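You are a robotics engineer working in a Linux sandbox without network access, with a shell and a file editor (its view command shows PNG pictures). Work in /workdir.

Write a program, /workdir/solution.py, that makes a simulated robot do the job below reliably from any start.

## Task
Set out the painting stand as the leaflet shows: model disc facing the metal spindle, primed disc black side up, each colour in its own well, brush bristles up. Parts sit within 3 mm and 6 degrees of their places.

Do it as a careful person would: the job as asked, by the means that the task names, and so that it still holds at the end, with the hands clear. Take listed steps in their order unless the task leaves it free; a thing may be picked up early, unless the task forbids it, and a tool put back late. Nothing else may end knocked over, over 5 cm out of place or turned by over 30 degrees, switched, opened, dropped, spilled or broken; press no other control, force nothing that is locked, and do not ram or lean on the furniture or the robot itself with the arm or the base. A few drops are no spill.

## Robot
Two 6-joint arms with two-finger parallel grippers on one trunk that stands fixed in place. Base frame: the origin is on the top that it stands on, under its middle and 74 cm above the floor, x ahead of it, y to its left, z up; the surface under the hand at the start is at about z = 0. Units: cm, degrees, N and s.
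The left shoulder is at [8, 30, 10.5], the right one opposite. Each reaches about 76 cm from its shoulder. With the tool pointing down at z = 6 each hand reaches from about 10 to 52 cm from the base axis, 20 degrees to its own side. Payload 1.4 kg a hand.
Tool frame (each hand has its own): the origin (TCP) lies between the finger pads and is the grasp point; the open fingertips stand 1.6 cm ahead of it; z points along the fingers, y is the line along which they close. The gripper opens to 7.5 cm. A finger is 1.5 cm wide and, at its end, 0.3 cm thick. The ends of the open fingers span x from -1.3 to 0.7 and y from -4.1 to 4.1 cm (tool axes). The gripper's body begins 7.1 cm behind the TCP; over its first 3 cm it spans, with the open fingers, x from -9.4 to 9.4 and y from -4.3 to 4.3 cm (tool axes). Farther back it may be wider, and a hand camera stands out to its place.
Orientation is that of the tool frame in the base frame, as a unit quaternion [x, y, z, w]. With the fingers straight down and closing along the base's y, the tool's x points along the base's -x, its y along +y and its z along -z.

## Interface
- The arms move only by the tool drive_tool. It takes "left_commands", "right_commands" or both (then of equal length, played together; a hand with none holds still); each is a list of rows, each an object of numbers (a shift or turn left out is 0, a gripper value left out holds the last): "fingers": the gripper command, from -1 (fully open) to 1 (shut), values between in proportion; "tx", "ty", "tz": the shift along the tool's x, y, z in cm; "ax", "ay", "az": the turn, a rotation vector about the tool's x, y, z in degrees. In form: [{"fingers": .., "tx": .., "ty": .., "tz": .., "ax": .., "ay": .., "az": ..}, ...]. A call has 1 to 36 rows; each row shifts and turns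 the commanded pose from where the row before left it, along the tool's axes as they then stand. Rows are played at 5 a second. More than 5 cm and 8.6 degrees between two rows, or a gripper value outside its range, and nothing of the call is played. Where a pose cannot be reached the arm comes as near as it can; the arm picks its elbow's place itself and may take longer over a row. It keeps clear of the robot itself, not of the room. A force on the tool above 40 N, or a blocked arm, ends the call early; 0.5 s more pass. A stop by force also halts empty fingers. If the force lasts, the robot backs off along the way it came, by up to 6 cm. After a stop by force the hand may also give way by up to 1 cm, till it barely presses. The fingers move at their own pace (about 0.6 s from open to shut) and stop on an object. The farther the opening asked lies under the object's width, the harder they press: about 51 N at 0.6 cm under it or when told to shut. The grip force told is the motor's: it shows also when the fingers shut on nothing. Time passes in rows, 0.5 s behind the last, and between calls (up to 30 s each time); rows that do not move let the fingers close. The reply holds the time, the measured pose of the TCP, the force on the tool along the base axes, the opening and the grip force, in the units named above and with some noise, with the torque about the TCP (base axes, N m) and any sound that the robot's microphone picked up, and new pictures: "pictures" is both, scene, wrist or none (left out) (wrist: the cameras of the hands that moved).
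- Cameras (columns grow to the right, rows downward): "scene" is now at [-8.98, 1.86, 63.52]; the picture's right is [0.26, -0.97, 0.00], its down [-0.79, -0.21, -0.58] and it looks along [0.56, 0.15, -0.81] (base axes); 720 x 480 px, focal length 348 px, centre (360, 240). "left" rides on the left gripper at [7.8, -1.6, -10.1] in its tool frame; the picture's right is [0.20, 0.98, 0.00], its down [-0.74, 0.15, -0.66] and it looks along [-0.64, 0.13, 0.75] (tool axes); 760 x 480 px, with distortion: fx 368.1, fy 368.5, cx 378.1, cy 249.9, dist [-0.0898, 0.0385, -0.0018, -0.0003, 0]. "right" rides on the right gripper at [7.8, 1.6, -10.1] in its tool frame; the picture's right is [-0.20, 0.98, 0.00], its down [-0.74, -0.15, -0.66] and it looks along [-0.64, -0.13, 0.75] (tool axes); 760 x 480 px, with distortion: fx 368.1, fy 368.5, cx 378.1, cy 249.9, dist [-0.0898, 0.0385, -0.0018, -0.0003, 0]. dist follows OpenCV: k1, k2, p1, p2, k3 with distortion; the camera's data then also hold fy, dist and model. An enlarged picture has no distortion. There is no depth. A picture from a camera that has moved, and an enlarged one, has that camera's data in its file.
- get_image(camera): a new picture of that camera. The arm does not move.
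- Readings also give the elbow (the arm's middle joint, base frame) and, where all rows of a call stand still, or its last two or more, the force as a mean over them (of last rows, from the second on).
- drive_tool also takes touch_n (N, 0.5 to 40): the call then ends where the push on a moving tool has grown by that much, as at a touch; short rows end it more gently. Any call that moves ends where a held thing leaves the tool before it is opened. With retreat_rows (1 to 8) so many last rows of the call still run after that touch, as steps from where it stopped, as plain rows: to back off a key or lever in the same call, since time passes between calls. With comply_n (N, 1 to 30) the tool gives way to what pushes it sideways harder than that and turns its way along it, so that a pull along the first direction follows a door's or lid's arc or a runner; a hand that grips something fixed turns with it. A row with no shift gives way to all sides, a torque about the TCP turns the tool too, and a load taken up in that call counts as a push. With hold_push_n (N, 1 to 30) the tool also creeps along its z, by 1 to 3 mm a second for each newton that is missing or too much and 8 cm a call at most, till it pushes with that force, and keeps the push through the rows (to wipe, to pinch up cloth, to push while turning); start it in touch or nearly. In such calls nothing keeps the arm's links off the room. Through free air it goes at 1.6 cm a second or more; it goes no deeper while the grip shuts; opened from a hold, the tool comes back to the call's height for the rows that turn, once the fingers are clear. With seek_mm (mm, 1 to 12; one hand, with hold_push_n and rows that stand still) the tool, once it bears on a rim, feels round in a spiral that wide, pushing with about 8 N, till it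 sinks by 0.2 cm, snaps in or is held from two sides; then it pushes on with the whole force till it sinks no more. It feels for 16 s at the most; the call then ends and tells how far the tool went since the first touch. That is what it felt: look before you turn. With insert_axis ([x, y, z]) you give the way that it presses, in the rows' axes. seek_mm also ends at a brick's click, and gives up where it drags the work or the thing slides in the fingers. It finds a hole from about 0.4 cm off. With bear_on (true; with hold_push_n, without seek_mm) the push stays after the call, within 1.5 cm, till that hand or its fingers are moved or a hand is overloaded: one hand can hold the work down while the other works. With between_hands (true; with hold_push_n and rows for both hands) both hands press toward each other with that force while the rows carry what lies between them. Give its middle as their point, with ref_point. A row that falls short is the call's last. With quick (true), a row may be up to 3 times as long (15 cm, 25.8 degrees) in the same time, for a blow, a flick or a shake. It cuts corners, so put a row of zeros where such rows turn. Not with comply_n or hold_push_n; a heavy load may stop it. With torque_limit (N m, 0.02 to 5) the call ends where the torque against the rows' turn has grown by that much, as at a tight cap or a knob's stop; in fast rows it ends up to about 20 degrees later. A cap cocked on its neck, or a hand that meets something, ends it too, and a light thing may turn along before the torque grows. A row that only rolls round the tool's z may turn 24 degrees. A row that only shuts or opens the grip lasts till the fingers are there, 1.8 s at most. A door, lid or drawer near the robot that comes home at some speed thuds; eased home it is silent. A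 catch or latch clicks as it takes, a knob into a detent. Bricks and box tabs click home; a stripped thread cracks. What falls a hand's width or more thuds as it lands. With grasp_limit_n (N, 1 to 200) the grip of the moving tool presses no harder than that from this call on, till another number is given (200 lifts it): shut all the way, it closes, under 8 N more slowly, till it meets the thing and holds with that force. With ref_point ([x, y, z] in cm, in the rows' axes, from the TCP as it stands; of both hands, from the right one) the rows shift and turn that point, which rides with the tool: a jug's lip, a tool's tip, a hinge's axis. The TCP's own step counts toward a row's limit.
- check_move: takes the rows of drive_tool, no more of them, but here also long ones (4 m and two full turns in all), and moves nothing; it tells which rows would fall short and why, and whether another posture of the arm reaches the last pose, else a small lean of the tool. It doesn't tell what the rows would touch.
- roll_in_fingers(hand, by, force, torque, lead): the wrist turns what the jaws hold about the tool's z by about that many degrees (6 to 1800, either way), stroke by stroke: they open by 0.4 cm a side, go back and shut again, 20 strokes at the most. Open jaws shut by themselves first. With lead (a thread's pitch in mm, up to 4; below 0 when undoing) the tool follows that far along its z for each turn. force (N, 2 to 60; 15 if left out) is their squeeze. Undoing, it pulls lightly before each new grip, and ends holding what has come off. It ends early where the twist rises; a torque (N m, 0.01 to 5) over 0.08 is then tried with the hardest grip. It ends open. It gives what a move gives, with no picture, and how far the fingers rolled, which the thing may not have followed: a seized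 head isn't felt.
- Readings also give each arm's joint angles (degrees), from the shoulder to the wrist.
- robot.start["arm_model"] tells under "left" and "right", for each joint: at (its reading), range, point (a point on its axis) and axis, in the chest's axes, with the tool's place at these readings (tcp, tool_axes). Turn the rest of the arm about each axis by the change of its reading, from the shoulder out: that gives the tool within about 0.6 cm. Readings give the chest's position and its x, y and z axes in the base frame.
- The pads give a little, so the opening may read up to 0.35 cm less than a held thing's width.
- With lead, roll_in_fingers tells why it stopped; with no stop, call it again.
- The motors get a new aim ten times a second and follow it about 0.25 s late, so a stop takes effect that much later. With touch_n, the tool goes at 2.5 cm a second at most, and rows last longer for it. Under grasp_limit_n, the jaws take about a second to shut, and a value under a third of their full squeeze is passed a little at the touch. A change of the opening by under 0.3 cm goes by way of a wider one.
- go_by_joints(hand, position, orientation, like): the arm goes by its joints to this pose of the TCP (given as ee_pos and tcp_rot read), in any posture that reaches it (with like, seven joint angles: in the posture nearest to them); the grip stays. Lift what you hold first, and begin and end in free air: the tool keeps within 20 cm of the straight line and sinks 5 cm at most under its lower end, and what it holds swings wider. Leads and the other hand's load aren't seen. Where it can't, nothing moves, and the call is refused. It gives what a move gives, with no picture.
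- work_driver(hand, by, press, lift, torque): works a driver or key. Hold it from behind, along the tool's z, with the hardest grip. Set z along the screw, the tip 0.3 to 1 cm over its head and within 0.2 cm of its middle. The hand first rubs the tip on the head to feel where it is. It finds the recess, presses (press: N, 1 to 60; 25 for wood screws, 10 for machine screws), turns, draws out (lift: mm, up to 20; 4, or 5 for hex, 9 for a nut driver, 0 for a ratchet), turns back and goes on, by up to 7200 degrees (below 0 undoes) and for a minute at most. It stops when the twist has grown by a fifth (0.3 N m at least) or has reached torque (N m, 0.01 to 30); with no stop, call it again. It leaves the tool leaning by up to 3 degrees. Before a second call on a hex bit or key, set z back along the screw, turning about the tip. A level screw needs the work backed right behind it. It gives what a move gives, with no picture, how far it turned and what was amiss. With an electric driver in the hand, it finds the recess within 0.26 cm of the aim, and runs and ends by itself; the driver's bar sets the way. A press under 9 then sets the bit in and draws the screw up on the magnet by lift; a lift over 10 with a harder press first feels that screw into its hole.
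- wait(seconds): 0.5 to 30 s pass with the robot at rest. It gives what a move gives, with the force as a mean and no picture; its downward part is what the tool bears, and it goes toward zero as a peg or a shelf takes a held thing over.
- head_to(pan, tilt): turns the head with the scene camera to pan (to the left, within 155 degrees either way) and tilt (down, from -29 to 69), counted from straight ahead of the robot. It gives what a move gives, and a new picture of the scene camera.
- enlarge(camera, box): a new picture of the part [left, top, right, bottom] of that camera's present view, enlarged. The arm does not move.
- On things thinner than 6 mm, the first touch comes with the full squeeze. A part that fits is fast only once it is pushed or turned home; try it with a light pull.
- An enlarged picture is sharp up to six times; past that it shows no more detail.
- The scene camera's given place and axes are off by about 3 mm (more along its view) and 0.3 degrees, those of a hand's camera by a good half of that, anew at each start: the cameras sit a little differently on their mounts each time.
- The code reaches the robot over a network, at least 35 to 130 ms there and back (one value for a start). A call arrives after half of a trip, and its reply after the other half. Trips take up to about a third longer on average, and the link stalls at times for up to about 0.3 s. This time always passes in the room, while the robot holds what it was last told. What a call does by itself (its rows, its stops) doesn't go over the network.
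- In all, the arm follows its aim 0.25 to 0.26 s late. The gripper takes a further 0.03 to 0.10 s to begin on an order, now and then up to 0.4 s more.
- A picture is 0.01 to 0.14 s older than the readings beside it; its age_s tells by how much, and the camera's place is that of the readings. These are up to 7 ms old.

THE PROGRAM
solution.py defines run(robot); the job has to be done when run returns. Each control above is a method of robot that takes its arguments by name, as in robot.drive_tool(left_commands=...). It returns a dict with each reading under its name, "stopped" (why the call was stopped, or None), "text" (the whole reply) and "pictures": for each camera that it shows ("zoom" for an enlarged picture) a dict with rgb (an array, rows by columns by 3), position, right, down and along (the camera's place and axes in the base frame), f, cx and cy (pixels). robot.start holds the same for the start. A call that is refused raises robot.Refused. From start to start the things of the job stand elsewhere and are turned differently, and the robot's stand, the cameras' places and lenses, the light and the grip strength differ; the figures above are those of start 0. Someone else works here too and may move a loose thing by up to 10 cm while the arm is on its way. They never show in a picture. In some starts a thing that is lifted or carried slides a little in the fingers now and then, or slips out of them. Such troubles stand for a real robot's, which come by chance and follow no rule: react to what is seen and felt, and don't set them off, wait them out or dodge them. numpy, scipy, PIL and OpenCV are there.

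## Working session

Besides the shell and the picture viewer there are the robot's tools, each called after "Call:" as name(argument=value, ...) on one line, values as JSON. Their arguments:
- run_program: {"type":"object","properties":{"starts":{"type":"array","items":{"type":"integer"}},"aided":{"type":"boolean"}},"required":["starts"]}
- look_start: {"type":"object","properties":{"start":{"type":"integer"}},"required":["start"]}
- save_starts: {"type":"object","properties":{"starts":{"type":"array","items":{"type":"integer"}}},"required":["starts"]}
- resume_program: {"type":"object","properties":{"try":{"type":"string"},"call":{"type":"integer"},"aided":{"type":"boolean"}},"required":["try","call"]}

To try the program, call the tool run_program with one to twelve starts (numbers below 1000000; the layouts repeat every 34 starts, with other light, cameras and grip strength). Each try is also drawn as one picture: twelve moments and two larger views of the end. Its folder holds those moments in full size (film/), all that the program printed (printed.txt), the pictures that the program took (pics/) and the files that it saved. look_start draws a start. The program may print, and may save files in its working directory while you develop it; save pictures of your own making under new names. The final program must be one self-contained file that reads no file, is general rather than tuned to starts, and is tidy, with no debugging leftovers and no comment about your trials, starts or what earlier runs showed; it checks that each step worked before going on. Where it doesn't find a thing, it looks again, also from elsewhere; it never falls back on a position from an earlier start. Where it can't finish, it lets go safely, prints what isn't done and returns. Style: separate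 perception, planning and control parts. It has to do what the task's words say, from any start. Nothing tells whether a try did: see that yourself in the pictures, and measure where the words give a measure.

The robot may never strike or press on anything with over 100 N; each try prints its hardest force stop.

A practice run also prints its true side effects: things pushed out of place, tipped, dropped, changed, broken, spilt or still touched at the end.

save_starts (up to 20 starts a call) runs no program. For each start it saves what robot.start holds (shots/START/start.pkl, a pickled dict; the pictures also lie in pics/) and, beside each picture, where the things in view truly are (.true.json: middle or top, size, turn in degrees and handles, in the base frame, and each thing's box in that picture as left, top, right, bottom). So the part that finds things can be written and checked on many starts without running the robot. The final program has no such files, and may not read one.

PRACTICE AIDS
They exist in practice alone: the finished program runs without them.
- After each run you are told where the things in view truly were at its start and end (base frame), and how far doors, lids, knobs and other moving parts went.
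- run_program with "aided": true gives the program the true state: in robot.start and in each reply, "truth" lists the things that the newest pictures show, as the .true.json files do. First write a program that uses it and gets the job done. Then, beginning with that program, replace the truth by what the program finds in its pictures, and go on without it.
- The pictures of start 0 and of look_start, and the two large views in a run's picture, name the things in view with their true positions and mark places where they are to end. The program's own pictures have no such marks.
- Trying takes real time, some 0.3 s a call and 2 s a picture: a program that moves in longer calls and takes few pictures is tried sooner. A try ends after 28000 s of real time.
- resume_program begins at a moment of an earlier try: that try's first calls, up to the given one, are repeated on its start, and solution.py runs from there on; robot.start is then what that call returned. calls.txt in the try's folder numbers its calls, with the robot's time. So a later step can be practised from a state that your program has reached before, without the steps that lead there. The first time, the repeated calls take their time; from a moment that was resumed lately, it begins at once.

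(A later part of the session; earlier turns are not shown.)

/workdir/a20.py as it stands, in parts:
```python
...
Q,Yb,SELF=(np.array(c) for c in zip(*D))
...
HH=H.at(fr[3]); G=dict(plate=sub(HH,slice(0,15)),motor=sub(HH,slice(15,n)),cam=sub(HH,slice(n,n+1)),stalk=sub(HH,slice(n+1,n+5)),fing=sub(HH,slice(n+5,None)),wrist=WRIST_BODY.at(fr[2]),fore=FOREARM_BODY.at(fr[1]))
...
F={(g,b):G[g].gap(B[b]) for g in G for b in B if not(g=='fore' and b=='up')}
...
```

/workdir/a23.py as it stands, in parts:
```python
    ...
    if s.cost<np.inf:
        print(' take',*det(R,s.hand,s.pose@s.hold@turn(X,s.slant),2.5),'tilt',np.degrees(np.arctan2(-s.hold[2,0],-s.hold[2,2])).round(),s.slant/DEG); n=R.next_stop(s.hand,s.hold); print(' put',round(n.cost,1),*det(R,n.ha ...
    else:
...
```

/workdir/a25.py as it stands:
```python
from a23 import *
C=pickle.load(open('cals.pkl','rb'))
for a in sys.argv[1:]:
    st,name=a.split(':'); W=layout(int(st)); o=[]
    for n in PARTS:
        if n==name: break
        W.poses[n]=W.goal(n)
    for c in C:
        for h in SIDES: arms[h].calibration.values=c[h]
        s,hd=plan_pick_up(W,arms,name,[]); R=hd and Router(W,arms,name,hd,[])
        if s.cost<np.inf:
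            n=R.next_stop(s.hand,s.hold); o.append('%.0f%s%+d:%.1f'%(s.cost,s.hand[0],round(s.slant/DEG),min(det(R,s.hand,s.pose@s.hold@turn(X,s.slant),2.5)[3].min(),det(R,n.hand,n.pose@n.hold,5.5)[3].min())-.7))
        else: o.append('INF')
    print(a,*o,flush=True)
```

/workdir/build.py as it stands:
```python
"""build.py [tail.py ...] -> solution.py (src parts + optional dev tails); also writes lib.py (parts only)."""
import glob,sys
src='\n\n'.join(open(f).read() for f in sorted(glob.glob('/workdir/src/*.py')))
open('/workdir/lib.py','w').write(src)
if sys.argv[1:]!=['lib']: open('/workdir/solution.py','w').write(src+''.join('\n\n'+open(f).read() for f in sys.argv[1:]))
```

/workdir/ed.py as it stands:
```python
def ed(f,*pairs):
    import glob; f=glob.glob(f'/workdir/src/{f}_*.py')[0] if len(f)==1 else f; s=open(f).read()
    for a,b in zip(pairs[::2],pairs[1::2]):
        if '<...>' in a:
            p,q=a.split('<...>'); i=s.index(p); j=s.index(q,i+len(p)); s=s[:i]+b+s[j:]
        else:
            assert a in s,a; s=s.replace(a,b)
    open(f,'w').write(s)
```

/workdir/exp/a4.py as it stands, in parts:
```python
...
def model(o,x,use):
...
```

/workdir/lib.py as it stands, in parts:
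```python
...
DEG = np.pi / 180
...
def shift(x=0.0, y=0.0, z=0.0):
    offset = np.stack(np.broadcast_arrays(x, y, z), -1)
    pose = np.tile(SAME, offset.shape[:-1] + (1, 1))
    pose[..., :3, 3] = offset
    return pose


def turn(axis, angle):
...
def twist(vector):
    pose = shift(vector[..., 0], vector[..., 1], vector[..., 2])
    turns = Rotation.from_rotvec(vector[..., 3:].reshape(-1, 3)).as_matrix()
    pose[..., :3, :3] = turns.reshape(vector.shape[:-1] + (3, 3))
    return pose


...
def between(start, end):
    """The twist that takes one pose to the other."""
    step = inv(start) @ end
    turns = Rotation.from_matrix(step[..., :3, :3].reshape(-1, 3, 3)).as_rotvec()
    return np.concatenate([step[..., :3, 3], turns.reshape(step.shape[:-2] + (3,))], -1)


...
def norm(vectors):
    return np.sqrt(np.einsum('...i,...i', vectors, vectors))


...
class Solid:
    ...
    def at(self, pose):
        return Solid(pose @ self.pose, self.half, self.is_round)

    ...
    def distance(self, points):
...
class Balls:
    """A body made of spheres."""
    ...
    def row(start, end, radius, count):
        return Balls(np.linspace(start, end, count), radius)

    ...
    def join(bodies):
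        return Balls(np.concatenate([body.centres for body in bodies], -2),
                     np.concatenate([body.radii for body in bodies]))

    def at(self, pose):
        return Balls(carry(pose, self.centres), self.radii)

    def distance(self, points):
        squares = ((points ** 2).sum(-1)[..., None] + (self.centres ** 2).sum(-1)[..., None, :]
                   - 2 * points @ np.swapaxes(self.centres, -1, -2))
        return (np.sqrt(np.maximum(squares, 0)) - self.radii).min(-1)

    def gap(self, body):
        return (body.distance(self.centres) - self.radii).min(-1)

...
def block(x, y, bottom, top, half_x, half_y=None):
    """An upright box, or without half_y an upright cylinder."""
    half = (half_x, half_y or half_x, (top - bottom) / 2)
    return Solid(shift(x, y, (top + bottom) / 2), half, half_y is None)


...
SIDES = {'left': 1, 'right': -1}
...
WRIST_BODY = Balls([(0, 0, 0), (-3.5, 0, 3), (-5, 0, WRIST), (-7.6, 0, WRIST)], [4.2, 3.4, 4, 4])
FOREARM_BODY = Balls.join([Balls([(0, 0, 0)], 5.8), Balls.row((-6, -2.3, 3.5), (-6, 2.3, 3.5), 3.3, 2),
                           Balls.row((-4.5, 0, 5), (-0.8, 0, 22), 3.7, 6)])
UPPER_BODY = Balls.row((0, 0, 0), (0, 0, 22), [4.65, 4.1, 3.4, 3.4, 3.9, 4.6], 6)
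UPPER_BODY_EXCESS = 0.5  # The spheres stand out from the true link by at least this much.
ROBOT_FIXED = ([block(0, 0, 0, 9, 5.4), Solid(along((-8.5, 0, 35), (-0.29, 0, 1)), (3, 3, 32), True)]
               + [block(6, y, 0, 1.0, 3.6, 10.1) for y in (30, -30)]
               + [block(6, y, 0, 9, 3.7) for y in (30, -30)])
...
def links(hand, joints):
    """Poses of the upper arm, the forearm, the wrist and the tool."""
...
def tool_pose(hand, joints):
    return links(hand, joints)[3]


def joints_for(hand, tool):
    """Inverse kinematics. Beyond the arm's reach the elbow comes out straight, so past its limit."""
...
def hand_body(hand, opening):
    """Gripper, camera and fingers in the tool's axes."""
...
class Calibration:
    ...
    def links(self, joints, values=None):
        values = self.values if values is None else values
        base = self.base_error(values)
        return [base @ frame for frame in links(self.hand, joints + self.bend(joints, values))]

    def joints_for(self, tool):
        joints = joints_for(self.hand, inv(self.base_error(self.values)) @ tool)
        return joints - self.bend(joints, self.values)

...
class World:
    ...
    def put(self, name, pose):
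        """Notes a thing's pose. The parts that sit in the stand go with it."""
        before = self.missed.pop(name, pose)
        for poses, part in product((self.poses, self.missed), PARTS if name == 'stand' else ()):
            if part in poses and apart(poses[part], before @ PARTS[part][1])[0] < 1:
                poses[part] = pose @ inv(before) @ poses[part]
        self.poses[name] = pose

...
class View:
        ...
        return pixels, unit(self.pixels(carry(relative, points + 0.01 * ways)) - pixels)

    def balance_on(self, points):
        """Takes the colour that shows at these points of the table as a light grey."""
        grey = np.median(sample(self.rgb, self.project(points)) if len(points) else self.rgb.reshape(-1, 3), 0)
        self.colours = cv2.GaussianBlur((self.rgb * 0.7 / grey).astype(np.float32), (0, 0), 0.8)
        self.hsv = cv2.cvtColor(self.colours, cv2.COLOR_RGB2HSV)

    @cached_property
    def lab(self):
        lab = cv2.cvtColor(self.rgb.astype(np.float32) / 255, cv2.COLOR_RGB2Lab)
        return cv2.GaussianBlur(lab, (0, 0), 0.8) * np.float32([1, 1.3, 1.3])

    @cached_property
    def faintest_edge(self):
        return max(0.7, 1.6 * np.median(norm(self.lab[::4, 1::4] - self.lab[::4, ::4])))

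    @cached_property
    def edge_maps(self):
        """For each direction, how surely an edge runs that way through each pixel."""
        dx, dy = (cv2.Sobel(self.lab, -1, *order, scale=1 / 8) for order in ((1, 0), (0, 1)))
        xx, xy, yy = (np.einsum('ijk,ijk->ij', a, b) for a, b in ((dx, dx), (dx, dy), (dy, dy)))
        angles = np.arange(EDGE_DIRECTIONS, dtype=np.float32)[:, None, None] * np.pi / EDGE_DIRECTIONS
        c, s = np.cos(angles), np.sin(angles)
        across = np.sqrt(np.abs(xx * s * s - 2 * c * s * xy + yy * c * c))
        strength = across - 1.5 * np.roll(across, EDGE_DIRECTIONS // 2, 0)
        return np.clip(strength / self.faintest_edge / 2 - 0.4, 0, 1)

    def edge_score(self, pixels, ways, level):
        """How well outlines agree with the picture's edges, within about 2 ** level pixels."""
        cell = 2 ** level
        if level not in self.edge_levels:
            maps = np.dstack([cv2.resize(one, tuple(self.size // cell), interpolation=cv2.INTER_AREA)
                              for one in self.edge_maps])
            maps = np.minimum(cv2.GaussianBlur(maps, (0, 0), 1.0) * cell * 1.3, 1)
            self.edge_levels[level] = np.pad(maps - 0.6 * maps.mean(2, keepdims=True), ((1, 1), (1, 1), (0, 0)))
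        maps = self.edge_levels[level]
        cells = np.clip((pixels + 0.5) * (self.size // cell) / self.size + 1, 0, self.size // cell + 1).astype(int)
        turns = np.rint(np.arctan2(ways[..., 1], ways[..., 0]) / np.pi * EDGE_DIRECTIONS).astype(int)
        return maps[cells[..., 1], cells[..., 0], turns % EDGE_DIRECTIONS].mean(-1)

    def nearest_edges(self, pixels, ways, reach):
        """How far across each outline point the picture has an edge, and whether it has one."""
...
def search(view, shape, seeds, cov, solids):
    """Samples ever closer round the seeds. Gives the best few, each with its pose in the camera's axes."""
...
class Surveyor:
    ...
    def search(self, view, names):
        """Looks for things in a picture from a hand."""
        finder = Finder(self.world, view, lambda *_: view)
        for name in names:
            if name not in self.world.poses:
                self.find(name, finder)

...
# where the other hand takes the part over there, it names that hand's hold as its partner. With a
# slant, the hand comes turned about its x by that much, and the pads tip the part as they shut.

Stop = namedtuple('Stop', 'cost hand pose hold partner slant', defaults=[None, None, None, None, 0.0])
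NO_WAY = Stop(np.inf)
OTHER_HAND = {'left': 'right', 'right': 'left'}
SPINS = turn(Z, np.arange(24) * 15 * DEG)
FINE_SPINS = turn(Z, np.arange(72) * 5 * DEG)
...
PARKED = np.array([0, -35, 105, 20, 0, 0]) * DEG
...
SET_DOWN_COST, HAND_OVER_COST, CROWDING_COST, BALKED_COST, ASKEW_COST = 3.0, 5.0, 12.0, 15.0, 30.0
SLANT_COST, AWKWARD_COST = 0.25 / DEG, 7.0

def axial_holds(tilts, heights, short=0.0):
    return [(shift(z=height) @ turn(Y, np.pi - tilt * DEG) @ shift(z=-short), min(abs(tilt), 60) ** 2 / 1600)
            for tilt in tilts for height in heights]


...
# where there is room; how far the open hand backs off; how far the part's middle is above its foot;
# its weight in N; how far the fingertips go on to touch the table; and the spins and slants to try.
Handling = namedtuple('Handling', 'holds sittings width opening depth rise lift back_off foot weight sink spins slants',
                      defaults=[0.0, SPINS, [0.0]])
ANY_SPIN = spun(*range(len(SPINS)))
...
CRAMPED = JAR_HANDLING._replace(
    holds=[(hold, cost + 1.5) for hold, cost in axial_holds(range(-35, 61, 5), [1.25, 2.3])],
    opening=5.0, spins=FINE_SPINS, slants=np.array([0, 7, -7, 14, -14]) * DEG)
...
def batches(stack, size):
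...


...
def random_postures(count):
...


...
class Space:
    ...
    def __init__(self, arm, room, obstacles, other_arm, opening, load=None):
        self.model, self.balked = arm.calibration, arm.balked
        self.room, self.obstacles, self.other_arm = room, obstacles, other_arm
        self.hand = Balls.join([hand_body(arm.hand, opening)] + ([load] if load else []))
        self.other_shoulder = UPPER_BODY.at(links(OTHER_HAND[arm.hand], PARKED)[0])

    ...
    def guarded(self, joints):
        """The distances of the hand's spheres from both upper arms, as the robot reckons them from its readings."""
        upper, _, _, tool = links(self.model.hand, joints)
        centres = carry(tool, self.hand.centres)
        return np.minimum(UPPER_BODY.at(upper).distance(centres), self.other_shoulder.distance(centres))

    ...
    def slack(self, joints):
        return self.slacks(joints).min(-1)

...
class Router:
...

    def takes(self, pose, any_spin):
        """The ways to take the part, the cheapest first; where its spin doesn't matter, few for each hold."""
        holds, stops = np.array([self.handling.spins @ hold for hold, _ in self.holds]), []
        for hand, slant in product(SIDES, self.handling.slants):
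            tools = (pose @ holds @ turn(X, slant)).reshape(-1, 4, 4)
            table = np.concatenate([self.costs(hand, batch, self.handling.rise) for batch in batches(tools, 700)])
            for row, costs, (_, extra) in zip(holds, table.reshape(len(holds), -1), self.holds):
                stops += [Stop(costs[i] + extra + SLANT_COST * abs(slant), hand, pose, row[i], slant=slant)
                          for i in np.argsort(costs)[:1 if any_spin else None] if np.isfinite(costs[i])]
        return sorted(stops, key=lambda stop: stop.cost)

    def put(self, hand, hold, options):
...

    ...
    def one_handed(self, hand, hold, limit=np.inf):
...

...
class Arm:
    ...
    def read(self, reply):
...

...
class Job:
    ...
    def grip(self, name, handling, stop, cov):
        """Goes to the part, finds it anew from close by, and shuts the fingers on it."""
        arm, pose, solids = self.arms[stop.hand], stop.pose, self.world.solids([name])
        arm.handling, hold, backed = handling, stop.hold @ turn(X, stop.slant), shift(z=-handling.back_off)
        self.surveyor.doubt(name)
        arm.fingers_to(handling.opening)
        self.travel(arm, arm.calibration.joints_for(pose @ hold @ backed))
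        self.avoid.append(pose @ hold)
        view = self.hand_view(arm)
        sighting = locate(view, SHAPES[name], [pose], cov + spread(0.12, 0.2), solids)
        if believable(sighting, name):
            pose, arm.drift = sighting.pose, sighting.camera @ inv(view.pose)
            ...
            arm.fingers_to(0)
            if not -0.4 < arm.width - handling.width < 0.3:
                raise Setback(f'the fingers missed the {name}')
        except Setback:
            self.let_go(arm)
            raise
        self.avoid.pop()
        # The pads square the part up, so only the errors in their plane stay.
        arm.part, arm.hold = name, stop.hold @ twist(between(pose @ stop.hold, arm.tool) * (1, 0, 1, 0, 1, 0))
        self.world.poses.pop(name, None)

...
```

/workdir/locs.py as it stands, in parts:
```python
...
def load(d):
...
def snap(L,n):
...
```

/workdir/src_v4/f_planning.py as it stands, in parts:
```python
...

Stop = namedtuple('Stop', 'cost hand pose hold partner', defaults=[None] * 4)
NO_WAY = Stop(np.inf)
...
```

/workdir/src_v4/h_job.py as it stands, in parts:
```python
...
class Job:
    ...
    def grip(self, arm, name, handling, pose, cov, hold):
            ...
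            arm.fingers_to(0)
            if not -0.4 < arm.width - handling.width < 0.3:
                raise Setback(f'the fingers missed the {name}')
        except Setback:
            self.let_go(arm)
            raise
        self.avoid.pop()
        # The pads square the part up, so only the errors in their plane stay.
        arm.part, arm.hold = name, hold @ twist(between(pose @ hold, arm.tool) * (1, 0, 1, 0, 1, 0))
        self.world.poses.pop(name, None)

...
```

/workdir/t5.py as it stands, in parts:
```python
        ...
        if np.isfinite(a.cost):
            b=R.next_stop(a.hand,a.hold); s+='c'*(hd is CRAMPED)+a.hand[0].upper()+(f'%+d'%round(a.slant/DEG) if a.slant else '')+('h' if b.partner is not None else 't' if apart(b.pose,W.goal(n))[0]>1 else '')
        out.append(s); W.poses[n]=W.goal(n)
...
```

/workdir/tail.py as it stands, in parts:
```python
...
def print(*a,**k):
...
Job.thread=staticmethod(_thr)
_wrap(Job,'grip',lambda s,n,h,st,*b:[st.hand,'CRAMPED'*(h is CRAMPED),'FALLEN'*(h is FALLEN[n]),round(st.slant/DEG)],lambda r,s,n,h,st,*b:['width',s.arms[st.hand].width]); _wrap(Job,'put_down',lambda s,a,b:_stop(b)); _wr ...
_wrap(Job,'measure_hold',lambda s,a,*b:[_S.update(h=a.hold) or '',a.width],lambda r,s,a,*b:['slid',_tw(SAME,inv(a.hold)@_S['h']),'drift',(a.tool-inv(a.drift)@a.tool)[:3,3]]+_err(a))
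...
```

```bash
cd /workdir; python3 ev.py 019
```

```text
130 mod pri HAND whi blu gre vio red CRAM-7 +10 yel bru STR-bru STR-mod 
    FINAL mod 0.18/90 pri 0.09/0 whi 0.11/0 blu 0.10/0 gre 0.11/0 vio 0.12/0 red 0.12/0 yel 0.09/0 bru 0.05/0 spin 1.0 
    END real 918 cpu 78
162 mod pri HAND whi +12 blu gre vio red CRAM7 yel bru STR-mod STR-mod STR-mod 
    FINAL mod 0.10/90 pri 0.05/0 whi 0.03/0 blu 0.03/0 gre 0.03/0 vio 0.14/0 red 0.03/0 yel 0.03/0 bru 0.11/0 spin 0.0 
    END real 919 cpu 79
185 mod pri HAND whi blu gre vio red yel bru STR-bru STR-mod STR-mod STR-mod 
    FINAL mod 0.00/90 pri 0.05/0 whi 0.03/0 blu 0.10/0 gre 0.10/0 vio 0.14/0 red 0.10/0 yel 0.03/0 bru 0.11/0 spin -6.0 
    END real 919 cpu 81
187 mod pri HAND whi blu gre vio red [225 red is not where it was] red yel bru 
    FINAL mod 0.14/91 pri 0.11/0 whi 0.10/0 blu 0.14/0 gre 0.10/0 vio 0.10/0 red 0.10/0 yel 0.03/0 bru 0.11/0 spin -7.0 
    END real 812 cpu 76
188 mod pri HAND whi CRAM0 (oor120) [121 right arm fell short] whi whi blu gre vio (oor230) [231 left arm fell short] [235 left arm fell short] vio red yel bru STR-mod STR-mod STR-mod 
    FINAL mod 0.06/90 pri 0.11/0 whi 0.04/0 blu 0.11/0 gre 0.04/0 vio 0.10/0 red 0.16/0 yel 0.15/0 bru 0.12/0 spin 0.0 
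    END real 978 cpu 106
189 mod pri whi blu gre vio red yel bru 
    FINAL mod 0.11/90 pri 0.09/0 whi 0.08/0 blu 0.08/0 gre 0.14/0 vio 0.05/0 red 0.04/0 yel 0.14/0 bru 0.19/1 spin 181.0 
    END real 749 cpu 63
190 mod pri whi [154 white is not where it was] whi blu gre vio red yel CRAM0 bru 
    FINAL mod 0.10/90 pri 0.11/0 whi 0.10/0 blu 0.03/0 gre 0.03/0 vio 0.10/0 red 0.10/0 yel 0.03/0 bru 0.11/0 spin 180.0 
    END real 947 cpu 109
192 mod pri HAND whi blu gre vio red yel bru 
    FINAL mod 0.16/90 pri 0.08/0 whi 0.08/0 blu 0.14/0 gre 0.11/0 vio 0.18/0 red 0.14/0 yel 0.22/0 bru 0.12/0 spin 1.0 
    END real 766 cpu 73
195 mod HAND pri whi blu gre vio red yel bru STR-bru STR-bru 
    FINAL mod 0.27/90 pri 0.08/0 whi 0.11/0 blu 0.16/0 gre 0.10/0 vio 0.03/0 red 0.10/0 yel 0.16/0 bru 0.05/0 spin -177.0 
    END real 933 cpu 86
200 mod +1 pri HAND +2 whi blu gre vio red CRAM7 yel bru STR-bru STR-bru 
    FINAL mod 0.18/90 pri 0.18/0 whi 0.03/0 blu 0.12/0 gre 0.03/0 vio 0.10/0 red 0.03/0 yel 0.09/0 bru 0.09/0 spin 0.0 
    END real 899 cpu 79
```

```bash
cd /workdir
grep -B42 "THREAD 10" runs/019_start130/log.txt | cut -c1-170 | sed -n '9,26p;39,43p'; echo; grep -B46 "THREAD 12" runs/019_start162/log.txt | cut -c1-170| sed -n '6,12p;20,26p;44,47p'
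```

```text
220  422     loc185 jar hand q 1.00 sh 0.89 obj 0.20 1.2 cam 0.02 0.0
220  422     loc186 jar head q 0.00 sh 0.00 obj 0.00 0.0 cam 0.00 0.0
220  422     loc187 jar head q 0.00 sh 0.00 obj 0.00 0.0 cam 0.00 0.0
220  422     loc188 jar hand q 1.00 sh 0.89 obj 0.20 1.2 cam 0.02 0.0
220  422     loc189 jar hand q 1.00 sh 0.91 obj 0.18 1.9 cam 0.02 0.0
220  422     loc190 jar head q 0.00 sh 0.00 obj 0.00 0.0 cam 0.00 0.0
220  422     loc191 jar head q 0.00 sh 0.00 obj 0.00 0.0 cam 0.00 0.0
220  422     loc192 jar hand q 1.00 sh 0.91 obj 0.18 1.9 cam 0.02 0.0
220  422    measure_hold -> slid [0.12 0. 0.1 0.12 -0.03 0.07] drift [0.02 -0.02 -0.] TRUE-est [0.02 0.15 -0.23] tilt 6/0
221  425    glide -> [25.95 20.11 8.54] err [-0.14 0.02 -0.12] 0.5 3.98 TRUE-est [0.02 0.22 -0.35] tilt 6/0
222  426    glide -> [25.95 20.11 7.94] err [-0.04 -0. -0.04] 0.3 3.98 TRUE-est [0. 0.23 -0.23] tilt 6/0
223  428    glide -> [25.95 20.11 6.34] err [0.06 -0. 1.23] 0.7 3.98 TRUE-est [-0.03 0.22 -0.2] tilt 6/1
224  429    glide -> [25.88 20.19 7.94] err [0.18 0.05 0.44] 0.7 3.98 TRUE-est [-0.07 0.29 -0.2] tilt 6/1
225  430    glide -> [25.88 20.19 7.94] err [-0.15 0.11 0.03] 0.1 3.98 TRUE-est [-0.01 0.25 -0.2] tilt 6/0
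226  431    glide -> [25.88 20.19 6.34] err [0.13 0.23 1.34] 1.2 3.98 TRUE-est [-0.03 0.2 -0.2] tilt 7/1
227  432    glide -> [25.97 19.98 7.94] err [0.06 0.07 0.26] 0.3 3.98 TRUE-est [-0.22 0.28 -0.32] tilt 6/0
228  434    glide -> [25.97 19.98 6.34] err [0.15 0.14 1.21] 1.4 3.98 TRUE-est [-0.25 0.28 -0.08] tilt 7/1
229  435    glide -> [26.05 20.23 7.94] err [-0.04 0.1 -0.07] 0.1 3.98 TRUE-est [-0.19 0.22 -0.2] tilt 6/0
242  454    glide -> [25.74 20.2 6.34] err [0.17 0.08 1.33] 1.0 3.95 TRUE-est [-0.14 0.24 -0.2] tilt 6/1
243  455    glide -> [26.06 19.89 7.94] err [-0. -0.02 -0.31] 0.5 3.95 TRUE-est [-0.25 0.3 -0.26] tilt 5/0
244  456    glide -> [26.06 19.89 7.94] err [-0.05 -0. -0.01] 0.1 3.95 TRUE-est [-0.2 0.27 -0.26] tilt 6/0
245  457    glide -> [26.06 19.89 6.34] err [0.08 -0.1 0.39] 0.4 3.95 TRUE-est [-0.14 0.26 -0.26] tilt 5/0
245  457    THREAD 10

125  260     loc122 white head q 0.93 sh 0.25 obj 0.33 3.3 cam 0.04 0.0
125  260     loc123 white hand q 0.87 sh 0.80 obj 0.02 1.8 cam 0.01 0.0
125  260     loc124 white hand q 0.87 sh 0.79 obj 0.31 1.4 cam 0.01 0.0
125  260     loc125 white head q 0.94 sh 0.25 obj 0.02 0.1 cam 0.06 0.0
125  260     loc126 white head q 0.98 sh 0.24 obj 0.36 3.8 cam 0.03 0.1
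125  260     loc127 white hand q 0.88 sh 0.79 obj 0.04 2.3 cam 0.01 0.0
125  260    measure_hold -> slid [-0.18 0.02 0.16 0.16 1.06 -0.13] drift [0.03 0.07 -0.01] TRUE-est [0.11 0. -0.08] tilt 0/1
133  271    glide -> [38.23 17.36 5.14] err [-0.03 -0.01 0.89] 0.3 3.88 TRUE-est [0.11 0.06 0.04] tilt 1/0
134  272    glide -> [38.32 17.16 6.74] err [-0.01 -0.06 -0.29] 0.4 3.88 TRUE-est [-0.08 0.21 0.02] tilt 1/0
135  274    glide -> [38.32 17.16 5.14] err [-0.08 0.14 0.88] 0.4 3.88 TRUE-est [0.07 0.1 0.06] tilt 1/0
136  274    glide -> [38.4 17.41 6.74] err [-0.03 -0. 0.07] 0.2 3.88 TRUE-est [0.05 0.1 0.06] tilt 1/0
137  276    glide -> [38.4 17.41 5.14] err [0.38 0.62 1.13] 2.0 3.88 TRUE-est [0.02 0.14 0.1] tilt 3/2
138  277    glide -> [38.14 17.26 6.74] err [0. 0.04 -0.19] 0.4 3.88 TRUE-est [0.08 0.11 -0.07] tilt 1/0
139  279    glide -> [38.14 17.26 5.14] err [0.04 0.02 0.86] 0.5 3.88 TRUE-est [0.13 0.12 0.08] tilt 2/0
156  301    glide -> [38.38 17.54 5.14] err [0.29 0.5 1.11] 2.1 3.88 TRUE-est [0.12 0.13 0.11] tilt 3/2
157  302    glide -> [38.07 17.16 6.74] err [-0.05 -0.04 -0.13] 0.2 3.88 TRUE-est [0. 0.09 -0.04] tilt 1/0
158  304    glide -> [38.07 17.16 5.14] err [0. -0.04 0.23] 0.5 3.88 TRUE-est [0.14 0.09 0.] tilt 2/0
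158  304    THREAD 12
```

```bash
cd /workdir; awk '($1>=114&&$1<=122)||($1>=226&&$1<=236)' runs/019_start188/log.txt | grep -v "loc[0-9]" | cut -c1-230
```

```text
114  222   find -> primed disc [22.56 20.72 8.6] [-0.01 -0. 1.] off [-0.03 -0.01 0.04]
114  222  survey -> missing []
115  222  survey -> missing []
115  222  pick_up white ======== real 420
115  222   first_stop -> 10.4 right [17.81 -15.49 2.06]
115  222   first_stop -> 8.4 right [17.81 -15.49 2.06]
115  222   grip right CRAMPED 0
117  240     follow -> right 2 [107 -21 145 66 28 -73] lag [0.04 0.08 -0.18] 5.02
119  241    glide -> [13.25 -15.55 6.03] err [0.09 -0.09 -0.2] 0.4 5.02
120  242     REPLY drive_tool ["right hand out of reach, approached as far as the arm can: row 1 (row 1: the arm would meet the robot's body; short by 1.0 cm and 0.0 degrees)"]
121  243     SETBACK the right arm fell short
121  243    release
122  243     glide -> [13.39 -15.55 5.69] err [-0.02 0.01 0.01] 0.1 5.02
227  418     follow -> left 1 [-68 58 37 78 28 -99] lag [0.21 0.1 -0.03] 5.74
229  420    glide -> [14.89 -22.93 7.74] err [0.2 0.07 -0.22] 0.3 5.74
230  421     REPLY drive_tool ["left hand out of reach, approached as far as the arm can: row 3 (row 3: the arm would meet the robot's body; short by 0.9 cm and 0.0 degrees)"]
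231  422     SETBACK the left arm fell short
231  422    release
232  422     glide -> [14.31 -23.26 5.93] err [0.03 0.01 0.01] 0.0 5.74
235  426     SETBACK the left arm fell short
```

```bash
cd /workdir; export OMP_NUM_THREADS=1; python3 build.py lib; for s in 130 162 200; do grep -A60 "grip .* CRAMPED" runs/019_start$s/log.txt | grep -m1 "measure_hold ->" | cut -c1-170;  grep -A60 "grip .* CRAMPED" runs/019_start$s/log.txt | grep -m1 -B1 "grip ->" | cut -c1-170; done; cat > a30.py <<'EOF'
from locs import *
L=load('019_start188'); W,arms,_=snap(L,115)
for h,q,dz in (('right',[107,-21,145,66,28,-73],2.0),('left',[-68,58,37,78,28,-99],3.8)):
    T=tool_pose(h,np.array(q)*DEG)@shift(z=dz); q=joints_for(h,T); fr=links(h,q); H=hand_body(h,5.4).at(fr[3]); A=Balls.join([FOREARM_BODY.at(fr[1]),WRIST_BODY.at(fr[2])])
    print(h,T[:3,3],arms[h].calibration.links(q)[3][:3,3])
    for n,b in [*enumerate(ROBOT_FIXED),('own',UPPER_BODY.at(fr[0])),('other',UPPER_BODY.at(links(OTHER_HAND[h],PARKED)[0]))]:
        d=b.distance(H.centres)-H.radii; print('  ',n,d.min().round(1),d.argmin(),H.centres[d.argmin()],A.gap(b).round(1))
EOF
python3 a30.py
```

```text
220  422    measure_hold -> slid [0.12 0. 0.1 0.12 -0.03 0.07] drift [0.02 -0.02 -0.] TRUE-est [0.02 0.15 -0.23] tilt 6/0
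215  409    truth red [16.2, 28.7, 2.3] 7.0 0
215  409   grip -> width 3.98
253  439    measure_hold -> slid [-0.07 -0. 0.09 -0.71 -0.96 -0.41] drift [-0.05 -0.08 -0.01] TRUE-est [0.05 -0.09 -0.12] tilt 6/1
248  432    glide -> [16.28 29.44 4.77] err [0.03 0.01 0.08] 0.2 4.97
249  433   grip -> width 3.97
244  423    measure_hold -> slid [-0.01 -0.01 0.05 -0.37 -0.45 -0.22] drift [-0.08 0.02 0.] TRUE-est [-0. -0.11 -0.1] tilt 6/1
239  416    glide -> [15.63 27.77 4.74] err [-0.06 -0.02 -0.] 0.2 4.97
240  417   grip -> width 4.0
right [ 14.66 -15.7    5.1 ] [ 13.94 -15.58   5.07]
   0 5.9 81 [  4.42 -11.93   6.15] 3.9
   1 8.3 81 [  4.42 -11.93   6.15] 2.3
   2 30.8 81 [  4.42 -11.93   6.15] 28.2
   3 3.8 61 [  9.92 -19.46   5.68] 14.1
   4 36.7 83 [  8.94 -11.69   8.71] 31.8
   5 4.9 77 [  4.71 -20.12   6.4 ] 13.7
   own 2.6 78 [  6.97 -20.     7.68] -6.0
   other 35.6 84 [ 11.2  -11.57   9.99] 30.7
left [ 13.35 -24.03   5.19] [ 14.37 -23.47   4.47]
   0 16.6 80 [ 13.99 -18.66  10.06] 12.9
   1 19.3 80 [ 13.99 -18.66  10.06] 11.5
   2 35.8 77 [ 20.01 -15.4    6.32] 21.4
   3 3.1 26 [ 11.4  -21.87   3.82] 19.2
   4 42.4 77 [ 20.01 -15.4    6.32] 20.0
   5 4.6 30 [ 14.04 -27.05   4.26] 15.2
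   own 22.3 18 [ 23.54 -17.45  18.15] -6.0
   other 3.2 20 [ 12.06 -25.99  18.94] 11.6
```

```bash
cd /workdir; export OMP_NUM_THREADS=1; cat > a31.py <<'EOF'
from a20 import *
from scipy.optimize import minimize
m=np.array(list(F.values())).min(0); w=m>0.6; Bd=Balls.join([HH,G['wrist']]); C=Bd.centres[w]; y=Yb[w]>0; near=(norm(C-(6,30,0)).min(1)<18)|(norm(C-(6,-30,0)).min(1)<18); C=C[near]; y=y[near]; print(len(y),y.sum())
def gap(p): return (Balls([(p[0],s*30+t*p[1],p[2]) for s in(1,-1) for t in (1,-1)]+[(p[4],s*30,p[5]) for s in (1,-1)],[p[3]]*4+[p[6]]*2).distance(C)-Bd.radii).min(1)
def loss(p): g=gap(p); return (1/(1+np.exp(np.clip(-np.where(y,g,-g)/.3,-30,30)))).sum()
for p0 in ([6,6.5,1,6.5,6,3,5],[6,5,0,7.5,6,5,5.5],[6,7,3,5,6,0,6]):
    s=minimize(loss,p0,method='Nelder-Mead',options=dict(maxfev=700)); g=gap(s.x); print(s.x,'bad missed',(y&(g>0)).sum(),'ok blocked',(~y&(g<0)).sum(),np.sort(g[y&(g>0)]).round(1))
EOF
python3 a31.py
```

```text
3146 141
[ 6.45  7.53  2.94  3.71 -1.24  3.11 -1.42] bad missed 43 ok blocked 9 [0.  0.  0.  0.1 0.1 0.1 0.1 0.1 0.2 0.2 0.2 0.2 0.2 0.3 0.3 0.3 0.3 0.4 0.4 0.5 0.5 0.5 0.5 0.6 0.7 0.7 0.7 0.8 0.8 0.9 0.9 0.9 0.9 0.9 1.1 1.2 1.5 1.5 1.5 3.3 3.3 3.3 8.4]
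[ 5.35  5.64 -0.    6.64  4.99  7.41  5.95] bad missed 48 ok blocked 26 [0.  0.  0.1 0.1 0.1 0.1 0.1 0.1 0.1 0.1 0.1 0.2 0.2 0.2 0.3 0.3 0.3 0.3 0.3 0.3 0.4 0.4 0.4 0.4 0.4 0.5 0.5 0.5 0.6 0.6 0.7 0.7 0.7 0.8 0.8 0.8 0.8 0.9 0.9 1.  1.  1.1 1.2 1.8
 2.1 2.1 2.1 3.4]
[6.45 7.53 2.94 3.71 4.86 0.   2.95] bad missed 43 ok blocked 9 [0.  0.  0.  0.1 0.1 0.1 0.1 0.1 0.2 0.2 0.2 0.2 0.2 0.3 0.3 0.3 0.3 0.4 0.4 0.5 0.5 0.5 0.5 0.6 0.7 0.7 0.7 0.8 0.8 0.9 0.9 0.9 0.9 0.9 1.1 1.2 1.5 1.5 1.5 3.3 3.3 3.3 8.4]
```

```bash
cd /workdir; export OMP_NUM_THREADS=1; cat > a31.py <<'EOF'
from a20 import *
from scipy.optimize import minimize
m=np.array(list(F.values())).min(0); w=m>0.6; Bd=Balls.join([HH,G['wrist']]); C=Bd.centres[w].copy(); y=Yb[w]>0; C[...,1]=abs(C[...,1]); near=(norm(C-(6,30,0)).min(1)<15); C=C[near]; y=y[near]; print(len(y),y.sum())
M={'row%d'%n:(lambda p,n=n:Balls.row((p[0],30-p[1],p[2]),(p[0],30+p[1],p[2]),p[3],n),[6,6.7,1,5.5]) for n in (2,3,4,9)}
M['box']=(lambda p:block(p[0],30,-5,p[1],p[2],p[3]),[6,5,5,11])
for n,(f,p0) in M.items():
    gap=lambda p:(f(p).distance(C)-Bd.radii).min(1)
    for T in (.5,.2): p0=minimize(lambda p:(1/(1+np.exp(np.clip(-np.where(y,1,-1)*gap(p)/T,-30,30)))*(1+y)).sum(),p0,method='Powell',options=dict(maxfev=500)).x
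    g=gap(p0); print(n,p0,'bad missed',np.sort(g[y&(g>0)]).round(1),'ok blocked',np.sort(g[~y&(g<0)]).round(1))
EOF
python3 a31.py
```

```text
1603 141
row2 [6.25 6.83 2.77 4.6 ] bad missed [0.  0.  0.1 0.2 0.2 0.2 0.2 0.2 0.2 0.2 0.2 0.4 0.5 0.5 0.6 0.6 0.7 0.8 1.1 2.7 2.7 2.7 7.5] ok blocked [-1.  -0.7 -0.6 -0.5 -0.5 -0.5 -0.5 -0.5 -0.4 -0.4 -0.4 -0.3 -0.3 -0.3 -0.3 -0.2 -0.2 -0.2 -0.2 -0.2 -0.1 -0.  -0.  -0.  -0. ]
row3 [6.25 6.83 2.77 4.6 ] bad missed [0.  0.  0.1 0.2 0.2 0.2 0.2 0.2 0.2 0.2 0.2 0.4 0.5 0.5 0.6 0.7 0.7 0.8 1.1 2.7 2.7 2.7 6.8] ok blocked [-1.  -0.7 -0.6 -0.5 -0.5 -0.5 -0.5 -0.5 -0.4 -0.4 -0.4 -0.3 -0.3 -0.3 -0.3 -0.2 -0.2 -0.2 -0.2 -0.2 -0.1 -0.  -0.  -0.  -0. ]
row4 [6.4  7.42 2.93 4.11] bad missed [0.1 0.1 0.1 0.1 0.2 0.3 0.4 0.4 0.4 0.4 0.4 0.4 0.4 0.5 0.5 0.5 0.8 0.9 1.1 1.1 1.2 2.9 2.9 2.9 6.8] ok blocked [-0.8 -0.6 -0.5 -0.5 -0.5 -0.4 -0.3 -0.3 -0.3 -0.2 -0.2 -0.2 -0.2 -0.2 -0.1 -0.1 -0.1 -0.1 -0.1 -0.1 -0.  -0.  -0. ]
row9 [6.46 7.41 2.99 4.08] bad missed [0.1 0.1 0.1 0.2 0.2 0.3 0.3 0.3 0.4 0.4 0.4 0.5 0.5 0.8 0.9 1.1 1.1 1.2 2.9 2.9 2.9 6.8] ok blocked [-0.7 -0.6 -0.5 -0.5 -0.5 -0.3 -0.3 -0.3 -0.3 -0.3 -0.2 -0.2 -0.2 -0.2 -0.2 -0.2 -0.1 -0.1 -0.1 -0.1 -0.1 -0.  -0.  -0. ]
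box [ 6.55  5.76  3.02 10.54] bad missed [0.  0.1 0.1 0.1 0.1 0.2 0.2 0.2 0.2 0.2 0.2 0.2 0.2 0.3 0.3 0.4 0.4 0.4 0.5 0.5 0.5 0.5 0.7 0.9 1.1 1.4 1.5 1.6 1.7 4.1 4.1 4.1 6.8] ok blocked [-1.2 -1.  -0.7 -0.7 -0.7 -0.7 -0.6 -0.6 -0.6 -0.5 -0.5 -0.5 -0.5 -0.5 -0.3 -0.3 -0.3 -0.2 -0.2 -0.2 -0.2 -0.1 -0.1 -0.1 -0.1 -0.1 -0.1 -0.1 -0.1 -0.  -0.  -0.  -0.  -0.  -0.
 -0. ]
```

```bash
cd /workdir
cat > e1.py <<'EOF'
from ed import ed
ed('b',"ROBOT_FIXED = ","FOOT_GUARDS = Balls([(6.3, y, 2.8) for y in (-36.8, -23.2, 23.2, 36.8)], 4.6)  # The robot keeps its hands out of these.\nROBOT_FIXED = ")
ed('f',
" With a\n# slant, the hand comes turned about its x by that much, and the pads tip the part as they shut.\n","\n",
"'cost hand pose hold partner slant', defaults=[None, None, None, None, 0.0])","'cost hand pose hold partner', defaults=[None] * 4)",
"        self.other_shoulder = UPPER_BODY.at(links(OTHER_HAND[arm.hand], PARKED)[0])","        self.guards = Balls.join([FOOT_GUARDS, UPPER_BODY.at(links(OTHER_HAND[arm.hand], PARKED)[0])])",
"self.other_shoulder.distance","self.guards.distance",
"from both upper arms, as","from the upper arms and feet, as",
"SLANT_COST, AWKWARD_COST = 0.25 / DEG, 7.0","AWKWARD_COST = 7.0",
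"and the spins and slants to try.","and the spins to try.",
"sink spins slants',\n                      defaults=[0.0, SPINS, [0.0]])","sink spins',\n                      defaults=[0.0, SPINS])",
"    holds=[(hold, cost + 1.5) for hold<...>\n\n\ndef cheapest",
'''    holds=[(hold @ turn(X, slant * DEG), cost + 1.5 + abs(slant) / 4)
           for hold, cost in axial_holds(range(-35, 61, 10), [1.25]) + axial_holds(range(-35, 31, 5), [2.3])
           for slant in (0, 5, -5, 10, -10)],
    opening=5.0, spins=FINE_SPINS)''',
'''    def takes(self<...>    def put(self''','''    def takes(self, pose, any_spin):
        """The ways to take the part, the cheapest first; where its spin doesn't matter, one for each hold."""
        holds, stops = np.array([self.handling.spins @ hold for hold, _ in self.holds]), []
        for hand in SIDES:
            table = [self.costs(hand, pose @ batch, self.handling.rise) for batch in batches(holds.reshape(-1, 4, 4), 700)]
            for row, costs, (_, extra) in zip(holds, np.concatenate(table).reshape(len(holds), -1), self.holds):
                stops += [Stop(costs[i] + extra, hand, pose, row[i])
                          for i in np.argsort(costs)[:1 if any_spin else None] if np.isfinite(costs[i])]
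        return sorted(stops, key=lambda stop: stop.cost)

''',
'''    @cached_property
    def meetings(self):<...>        holds, onward = holds[np.isfinite(onward)]''','''    @cached_property
    def meetings(self):
        """For each hand: free postures between the arms, and the tool's poses there."""
        joints, result = random_postures(60000), {}
        for hand, space in self.spaces.items():
            tools = space.model.links(joints)[3]
            near = np.flatnonzero((np.abs(tools[:, :3, 3] - (30, 0, 24)) < (18, 16, 10)).all(1))
            near = near[space.slack(joints[near]) > 2]
            result[hand] = joints[near], tools[near]
        return result

    @cached_property
    def take_overs(self):
        """For each hand: all holds, and what it costs to go on with each."""
        result = {}
        for hand in SIDES:
            onward = []
            for hold, extra in self.holds:
                costs = [self.one_handed(hand, spin @ hold).cost for spin in SPINS[:1 if self.spins_freely else None]]
                onward += [(spin @ hold, extra + cost) for spin, cost in zip(SPINS, np.resize(costs, len(SPINS)))]
            result[hand] = [np.array(column) for column in zip(*onward)]
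        return result

    def hand_over(self, hand, hold):
        giver, taker = self.spaces[hand], self.onward.spaces[OTHER_HAND[hand]]
        (joints, tools), (holds, onward) = self.meetings[hand], self.onward.take_overs[OTHER_HAND[hand]]
''')
ed('h',"handling, stop.hold @ turn(X, stop.slant), shift","handling, stop.hold, shift",
"name, stop.hold @ twist(between(pose @ stop.hold, arm.tool)","name, hold @ twist(between(pose @ hold, arm.tool)")
for f in ('t5.py','a23.py','a25.py','tail.py'):
    s=open(f).read()
    s=s.replace("@turn(X,s.slant)","").replace("(f'%+d'%round(a.slant/DEG) if a.slant else '')+","").replace("st.slant","st.hold[2,1]").replace("s.slant","s.hold[2,1]")
    open(f,'w').write(s)
ed('a25.py',"for c in C:","for c in [C[i] for i in (0,1,5,7,8,14,19,12,18,20)]:","-.7))","-.5))")
EOF
python3 e1.py; python3 build.py lib; export OMP_NUM_THREADS=1
time (python3 a25.py 20:yellow 28:red &  python3 a25.py 26:red 30:red; wait) 2>&1 | tail
```

```text
26:red 5l+0:1.3 6l+0:1.3 11l-4:0.9 13l-4:0.7 28l+10:-0.3 17l-4:0.3 24l+10:0.1 5l+0:1.3 6l+0:1.2 6l+0:1.2
30:red 6l+0:1.3 8l-4:1.1 13l+0:0.7 15l+0:0.5 28l+10:-0.3 21l-9:0.1 26l+5:-0.2 7l+0:1.1 8l-4:1.1 5l+0:1.3
20:yellow 6r+0:1.5 8r-10:1.1 6r+0:1.6 6r+0:1.4 13r-9:0.6 6r+0:1.5 10r-10:0.9 10r-10:0.9 11r-10:0.7 10r-10:0.9
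28:red 5l+0:1.2 5l-5:1.4 8l+10:1.4 9l+10:1.2 21r+9:0.5 12r+9:1.3 16r+9:0.9 5l-5:1.5 6l-5:1.3 4l+0:1.4
real	3m15.732s
user	4m1.817s
sys	0m23.075s
```

```bash
cd /workdir; export OMP_NUM_THREADS=1; (python3 t5.py $(seq 0 2 32) &  python3 t5.py $(seq 1 2 31); wait) 2>&1 | sort -n | sed 's/ \(mo\|pr\|wh\|bl\|gr\|vi\|re\|ye\|br\) / /g'; cat drop.py
```

```text
0 3L 9Lh 3L 3L 3R 3R 3R 2R 2R 8s
1 3L 9Lh 6R 3R 3R 3R 3R 3R 2R 9s
2 3L 9Lh 4L 3R 2L 3L 3R 3R 2R 9s
3 2R 5L 3R 3R 2R 2R 18Rh 2R 2R 14s
4 3L 9Lh 3L 2L 3L 3R 3R 4R 2L 9s
5 3L 9Lh 3R 3R 2L 12Rh 4R 2R 2R 18s
6 2L 5L 4R 4R 3L 5cL 3L 6L 2L 18s
7 3L 9Lh 3L 4R 2L 3R 5R 3R 2R 7s
8 3L 9Lh 2L 3R 3R 3R 3L 3R 2R 9s
9 3L 9Lh 3L 3R 3R 3R 2L 2L 2R 7s
10 3L 9Lh 4R 3R 2L 3R 2L 3R 2R 9s
11 3L 9Lh 2L 3L 3R 4R 3L 3R 2R 8s
12 3L 10Lh 3R 2R 3R 3R 2R 2R 2R 6s
13 2L 9Lh 16Lh 3R 2L 2L 3L 5R 2L 16s
14 2R 5L 3R 3R 2R 2R 3R 2R 2R 4s
15 3L 10Lh 3R 3R 2R 2R 2R 3R 2R 7s
16 2L 5L 3R 3R 3L 6R 4R 6cL 2R 12s
17 3L 9Lh 3R 3L 3R 3R 2L 3R 2R 7s
18 3L 9Lh 10Rt 3R 3R 4R 3R 3R 2R 15s
19 2R 5L 3R 2R 3R 3R 2R 2R 2R 4s
20 2R 5L 2R 3R 3R 2R 2R 6cR 2R 12s
21 2L 4L 3R 2R 4R 2R 2R 3R 2R 4s
22 3L 9Lh 4R 3L 4R 3L 2L 3L 2L 9s
23 2R 4L 2R 2R 3R 2R 3R 3R 2R 4s
24 2L 5L 3R 7Rt 3L 4L 7Rt 6L 2R 20s
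25 21Lh 3L 2R 2R 2R 3R 3R 3R 2R 14s
26 3L 9Lh 4R 3L 2L 2L 5cL 3L 2L 11s
27 3L 9Lh 3L 3L 2L 2L 2L 3R 2L 9s
28 2L 9Lh 4L 3L 4L 3L 5cL 3R 2L 10s
29 3L 9Lh 3R 3R 4R 3R 3L 2L 2R 9s
30 3L 9Lh 4R 3R 3L 3L 7cL 3R 2R 10s
31 3L 9Lh 2L 3R 2L 5R 4R 3L 2L 9s
32 2R 4L 3R 14Rh 2R 3R 2R 2R 2R 13s
# dev only: opens the fingers in mid-travel once for some parts
_of=Arm.follow; _D={}
def _follow(a,path):
    if 'rng' not in _D:
        r=_D['rng']=np.random.default_rng(int(abs(a.robot.start['pictures']['scene']['position'][0])*1e4))
        _D['todo']={[MODEL_DISC,PRIMED_DISC][r.integers(2)],'brush',*r.choice(list(WELLS),2,replace=False)}
    if a.part in _D['todo']:
        _D['todo'].discard(a.part)
        fine=np.vstack([np.linspace(p,q,50) for p,q in zip([a.joints,*path],path)]); k=int(len(fine)*_D['rng'].uniform(.03,.8))
        _of(a,np.array([*path[:k//50],fine[k]])); lost=a.part; _log('SETBACK DROP',lost,a.part_pose[:3,3].round()); a.part=None
        a.fingers_to(a.handling.opening); a.fingers_to(0); e=Setback('dropped'); e.told=1; raise e
    _of(a,path)
Arm.follow=_follow
```

```bash
cd /workdir; grep -l "" runs/*/log.txt | wc -l; grep -H "slipped\|left the tool" runs/0{08,10,11,12,13,14,19}_*/log.txt runs/016*/printed.txt | cut -c1-200 | head -20; python3 - <<'EOF'
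import glob,re
for f in sorted(glob.glob('/workdir/runs/*/log.txt')):
    if '015' in f: continue
    cur=''
    for l in open(f):
        if ' pick_up ' in l: cur=l.split()[3]
        m=re.search(r'measure_hold -> slid \[(.*?)\]',l)
        if m:
            v=[float(x) for x in m[1].split()]
            if max(map(abs,v[:3]))>.45 or max(map(abs,v[3:]))>3.5: print(f.split('/')[3],l.split()[0],cur,v)
EOF
```

```text
55
runs/012_start58/log.txt:115  217    REPLY drive_tool ['heard: thud', 'stopped in row 16 (right hand): the held thing left the tool; the commanded pose is now the measured one']
runs/012_start58/log.txt:116  218    SETBACK the white slipped out of the fingers
runs/013_start92/log.txt:274  500    REPLY drive_tool ['stopped in row 6 (right hand): the held thing left the tool; the commanded pose is now the measured one']
runs/013_start92/log.txt:275  501    SETBACK the yellow slipped out of the fingers
008_start0 61  [-0.21, -0.02, 0.26, -0.48, 5.03, -0.22]
008_start0 112  [0.51, -0.0, -0.17, 0.02, 1.49, -0.04]
008_start0 557  [0.4, -0.0, 0.17, -0.46, -4.07, 1.56]
008_start0 559  [0.27, -0.0, -0.12, -0.64, 6.29, 2.14]
008_start23 214  [0.32, 0.01, -0.15, 0.74, -6.22, -0.09]
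012_start40 280 brush [0.91, -0.03, -0.05, -0.56, -5.84, 0.32]
013_start89 185 blue [-0.03, 0.01, 1.09, -0.53, 3.02, -0.0]
013_start89 260 red [0.13, 0.01, 1.29, 0.23, 0.3, -0.0]
019_start187 102 primed [0.54, 0.01, 0.14, 0.13, 0.0, 0.09]
019_start192 205 violet [0.49, 0.01, 0.86, 0.16, -0.28, -0.06]grep: runs/011_*/log.txt: No such file or directory
```

```bash
cd /workdir; for s in 117 119 120 121 124 127 128 129; do echo "== $s"; grep -A14 "SETBACK DROP" runs/015_start$s/log.txt | awk '/DROP/{n=$5; printf "\n%s",$0; d=0} /truth/&&$4==n&&!d{ $1="";$2="";$3=""; printf " -> %s",$0; d=1}' | sed 's/  */ /g; s/SETBACK DROP//' | cut -c1-120; echo; done | grep -v '^$'
```

```text
== 117
 67 157  model disc [35. 35. 10.] -> model disc [32.0, 35.0, 3.3] -90.0 180
148 290  blue [44. -22. 16.] -> blue [44.2, -19.3, 2.3] 134.0 0
188 351  green [35. -25. 11.] -> green [43.7, -16.4, 2.3] 16.0 180
315 539  brush [29. 6. 18.] -> brush [30.5, -1.5, 3.2] 4.0 90
== 119
 61 146  model disc [35. 42. 10.] -> model disc [35.4, 41.5, 9.0] -76.0 74
614 1114  red [23. 7. 9.] -> red [17.0, 7.3, 2.0] -90.0 90
655 1184  yellow [20. -8. 9.] -> yellow [18.4, -5.9, 2.3] 144.0 0
695 1246  brush [38. 4. 18.] -> brush [32.7, -4.6, 2.6] 166.0 99
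== 120
 60 141  model disc [33. 42. 11.] -> model disc [34.6, 41.2, 9.1] -90.0 81
514 756  blue [34. -11. 18.] -> blue [32.9, -5.1, 2.6] 24.0 109
815 1107  red [42. -4. 9.] -> red [42.6, -4.0, 2.3] -70.0 0
937 1246  brush [35. 3. 18.] -> brush [45.2, -1.6, 0.7] -137.0 91
== 121
 90 193  primed disc [30. -9. 21.] -> primed disc [22.4, -14.6, 2.9] -129.0 180
198 356  blue [32. -42. 15.] -> blue [24.5, -46.9, 2.9] -81.0 90
323 543  yellow [23. -33. 10.] -> yellow [23.4, -33.7, 2.3] -138.0 0
359 601  brush [33. -26. 12.] -> brush [33.3, -36.1, 1.4] -60.0 84
== 124
 84 182  primed disc [36. 52. 13.] -> primed disc [32.1, 50.9, 3.3] -73.0 180
228 393  red [27. 8. 9.] -> red [26.7, 5.7, 2.5] 39.0 74
273 462  yellow [16. -15. 8.] -> yellow [15.4, -13.4, 2.3] -26.0 0
311 522  brush [44. 8. 16.] -> brush [33.5, 4.6, 1.3] -69.0 88
== 127
 88 200  primed disc [28. 9. 12.] -> primed disc [28.8, 8.4, 9.1] -69.0 80
409 659  blue [38. -14. 14.] -> blue [48.4, -15.2, 2.0] -87.0 90
631 898  red [52. -29. 18.] -> red [59.5, -29.3, 2.0] 86.0 90
794 1043  brush [34. -22. 15.] -> brush [34.4, -22.9, 11.5] -93.0 7
== 128
 68 161  model disc [38. 51. 10.] -> model disc [39.3, 50.5, 9.1] -96.0 82
777 927  white [51. 13. 17.] -> white [48.7, 12.6, 3.8] -56.0 60
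1372 1824  blue [34. 4. 10.] -> blue [31.5, 8.8, 2.0] -107.0 90
1505 2016  brush [44. 9. 14.] -> brush [36.6, 5.9, 1.0] -72.0 86
== 129
 84 192  primed disc [29. 53. 11.] -> primed disc [27.7, 53.2, 7.0] -95.0 94
136 281  white [36. 0. 9.] -> white [35.8, 0.4, 3.2] -110.0 0
307 523  yellow [40. 4. 23.] -> yellow [44.6, 1.4, 2.8] 32.0 161
369 648  brush [44. 19. 19.] -> brush [37.0, 21.1, 3.2] 77.0 90
```

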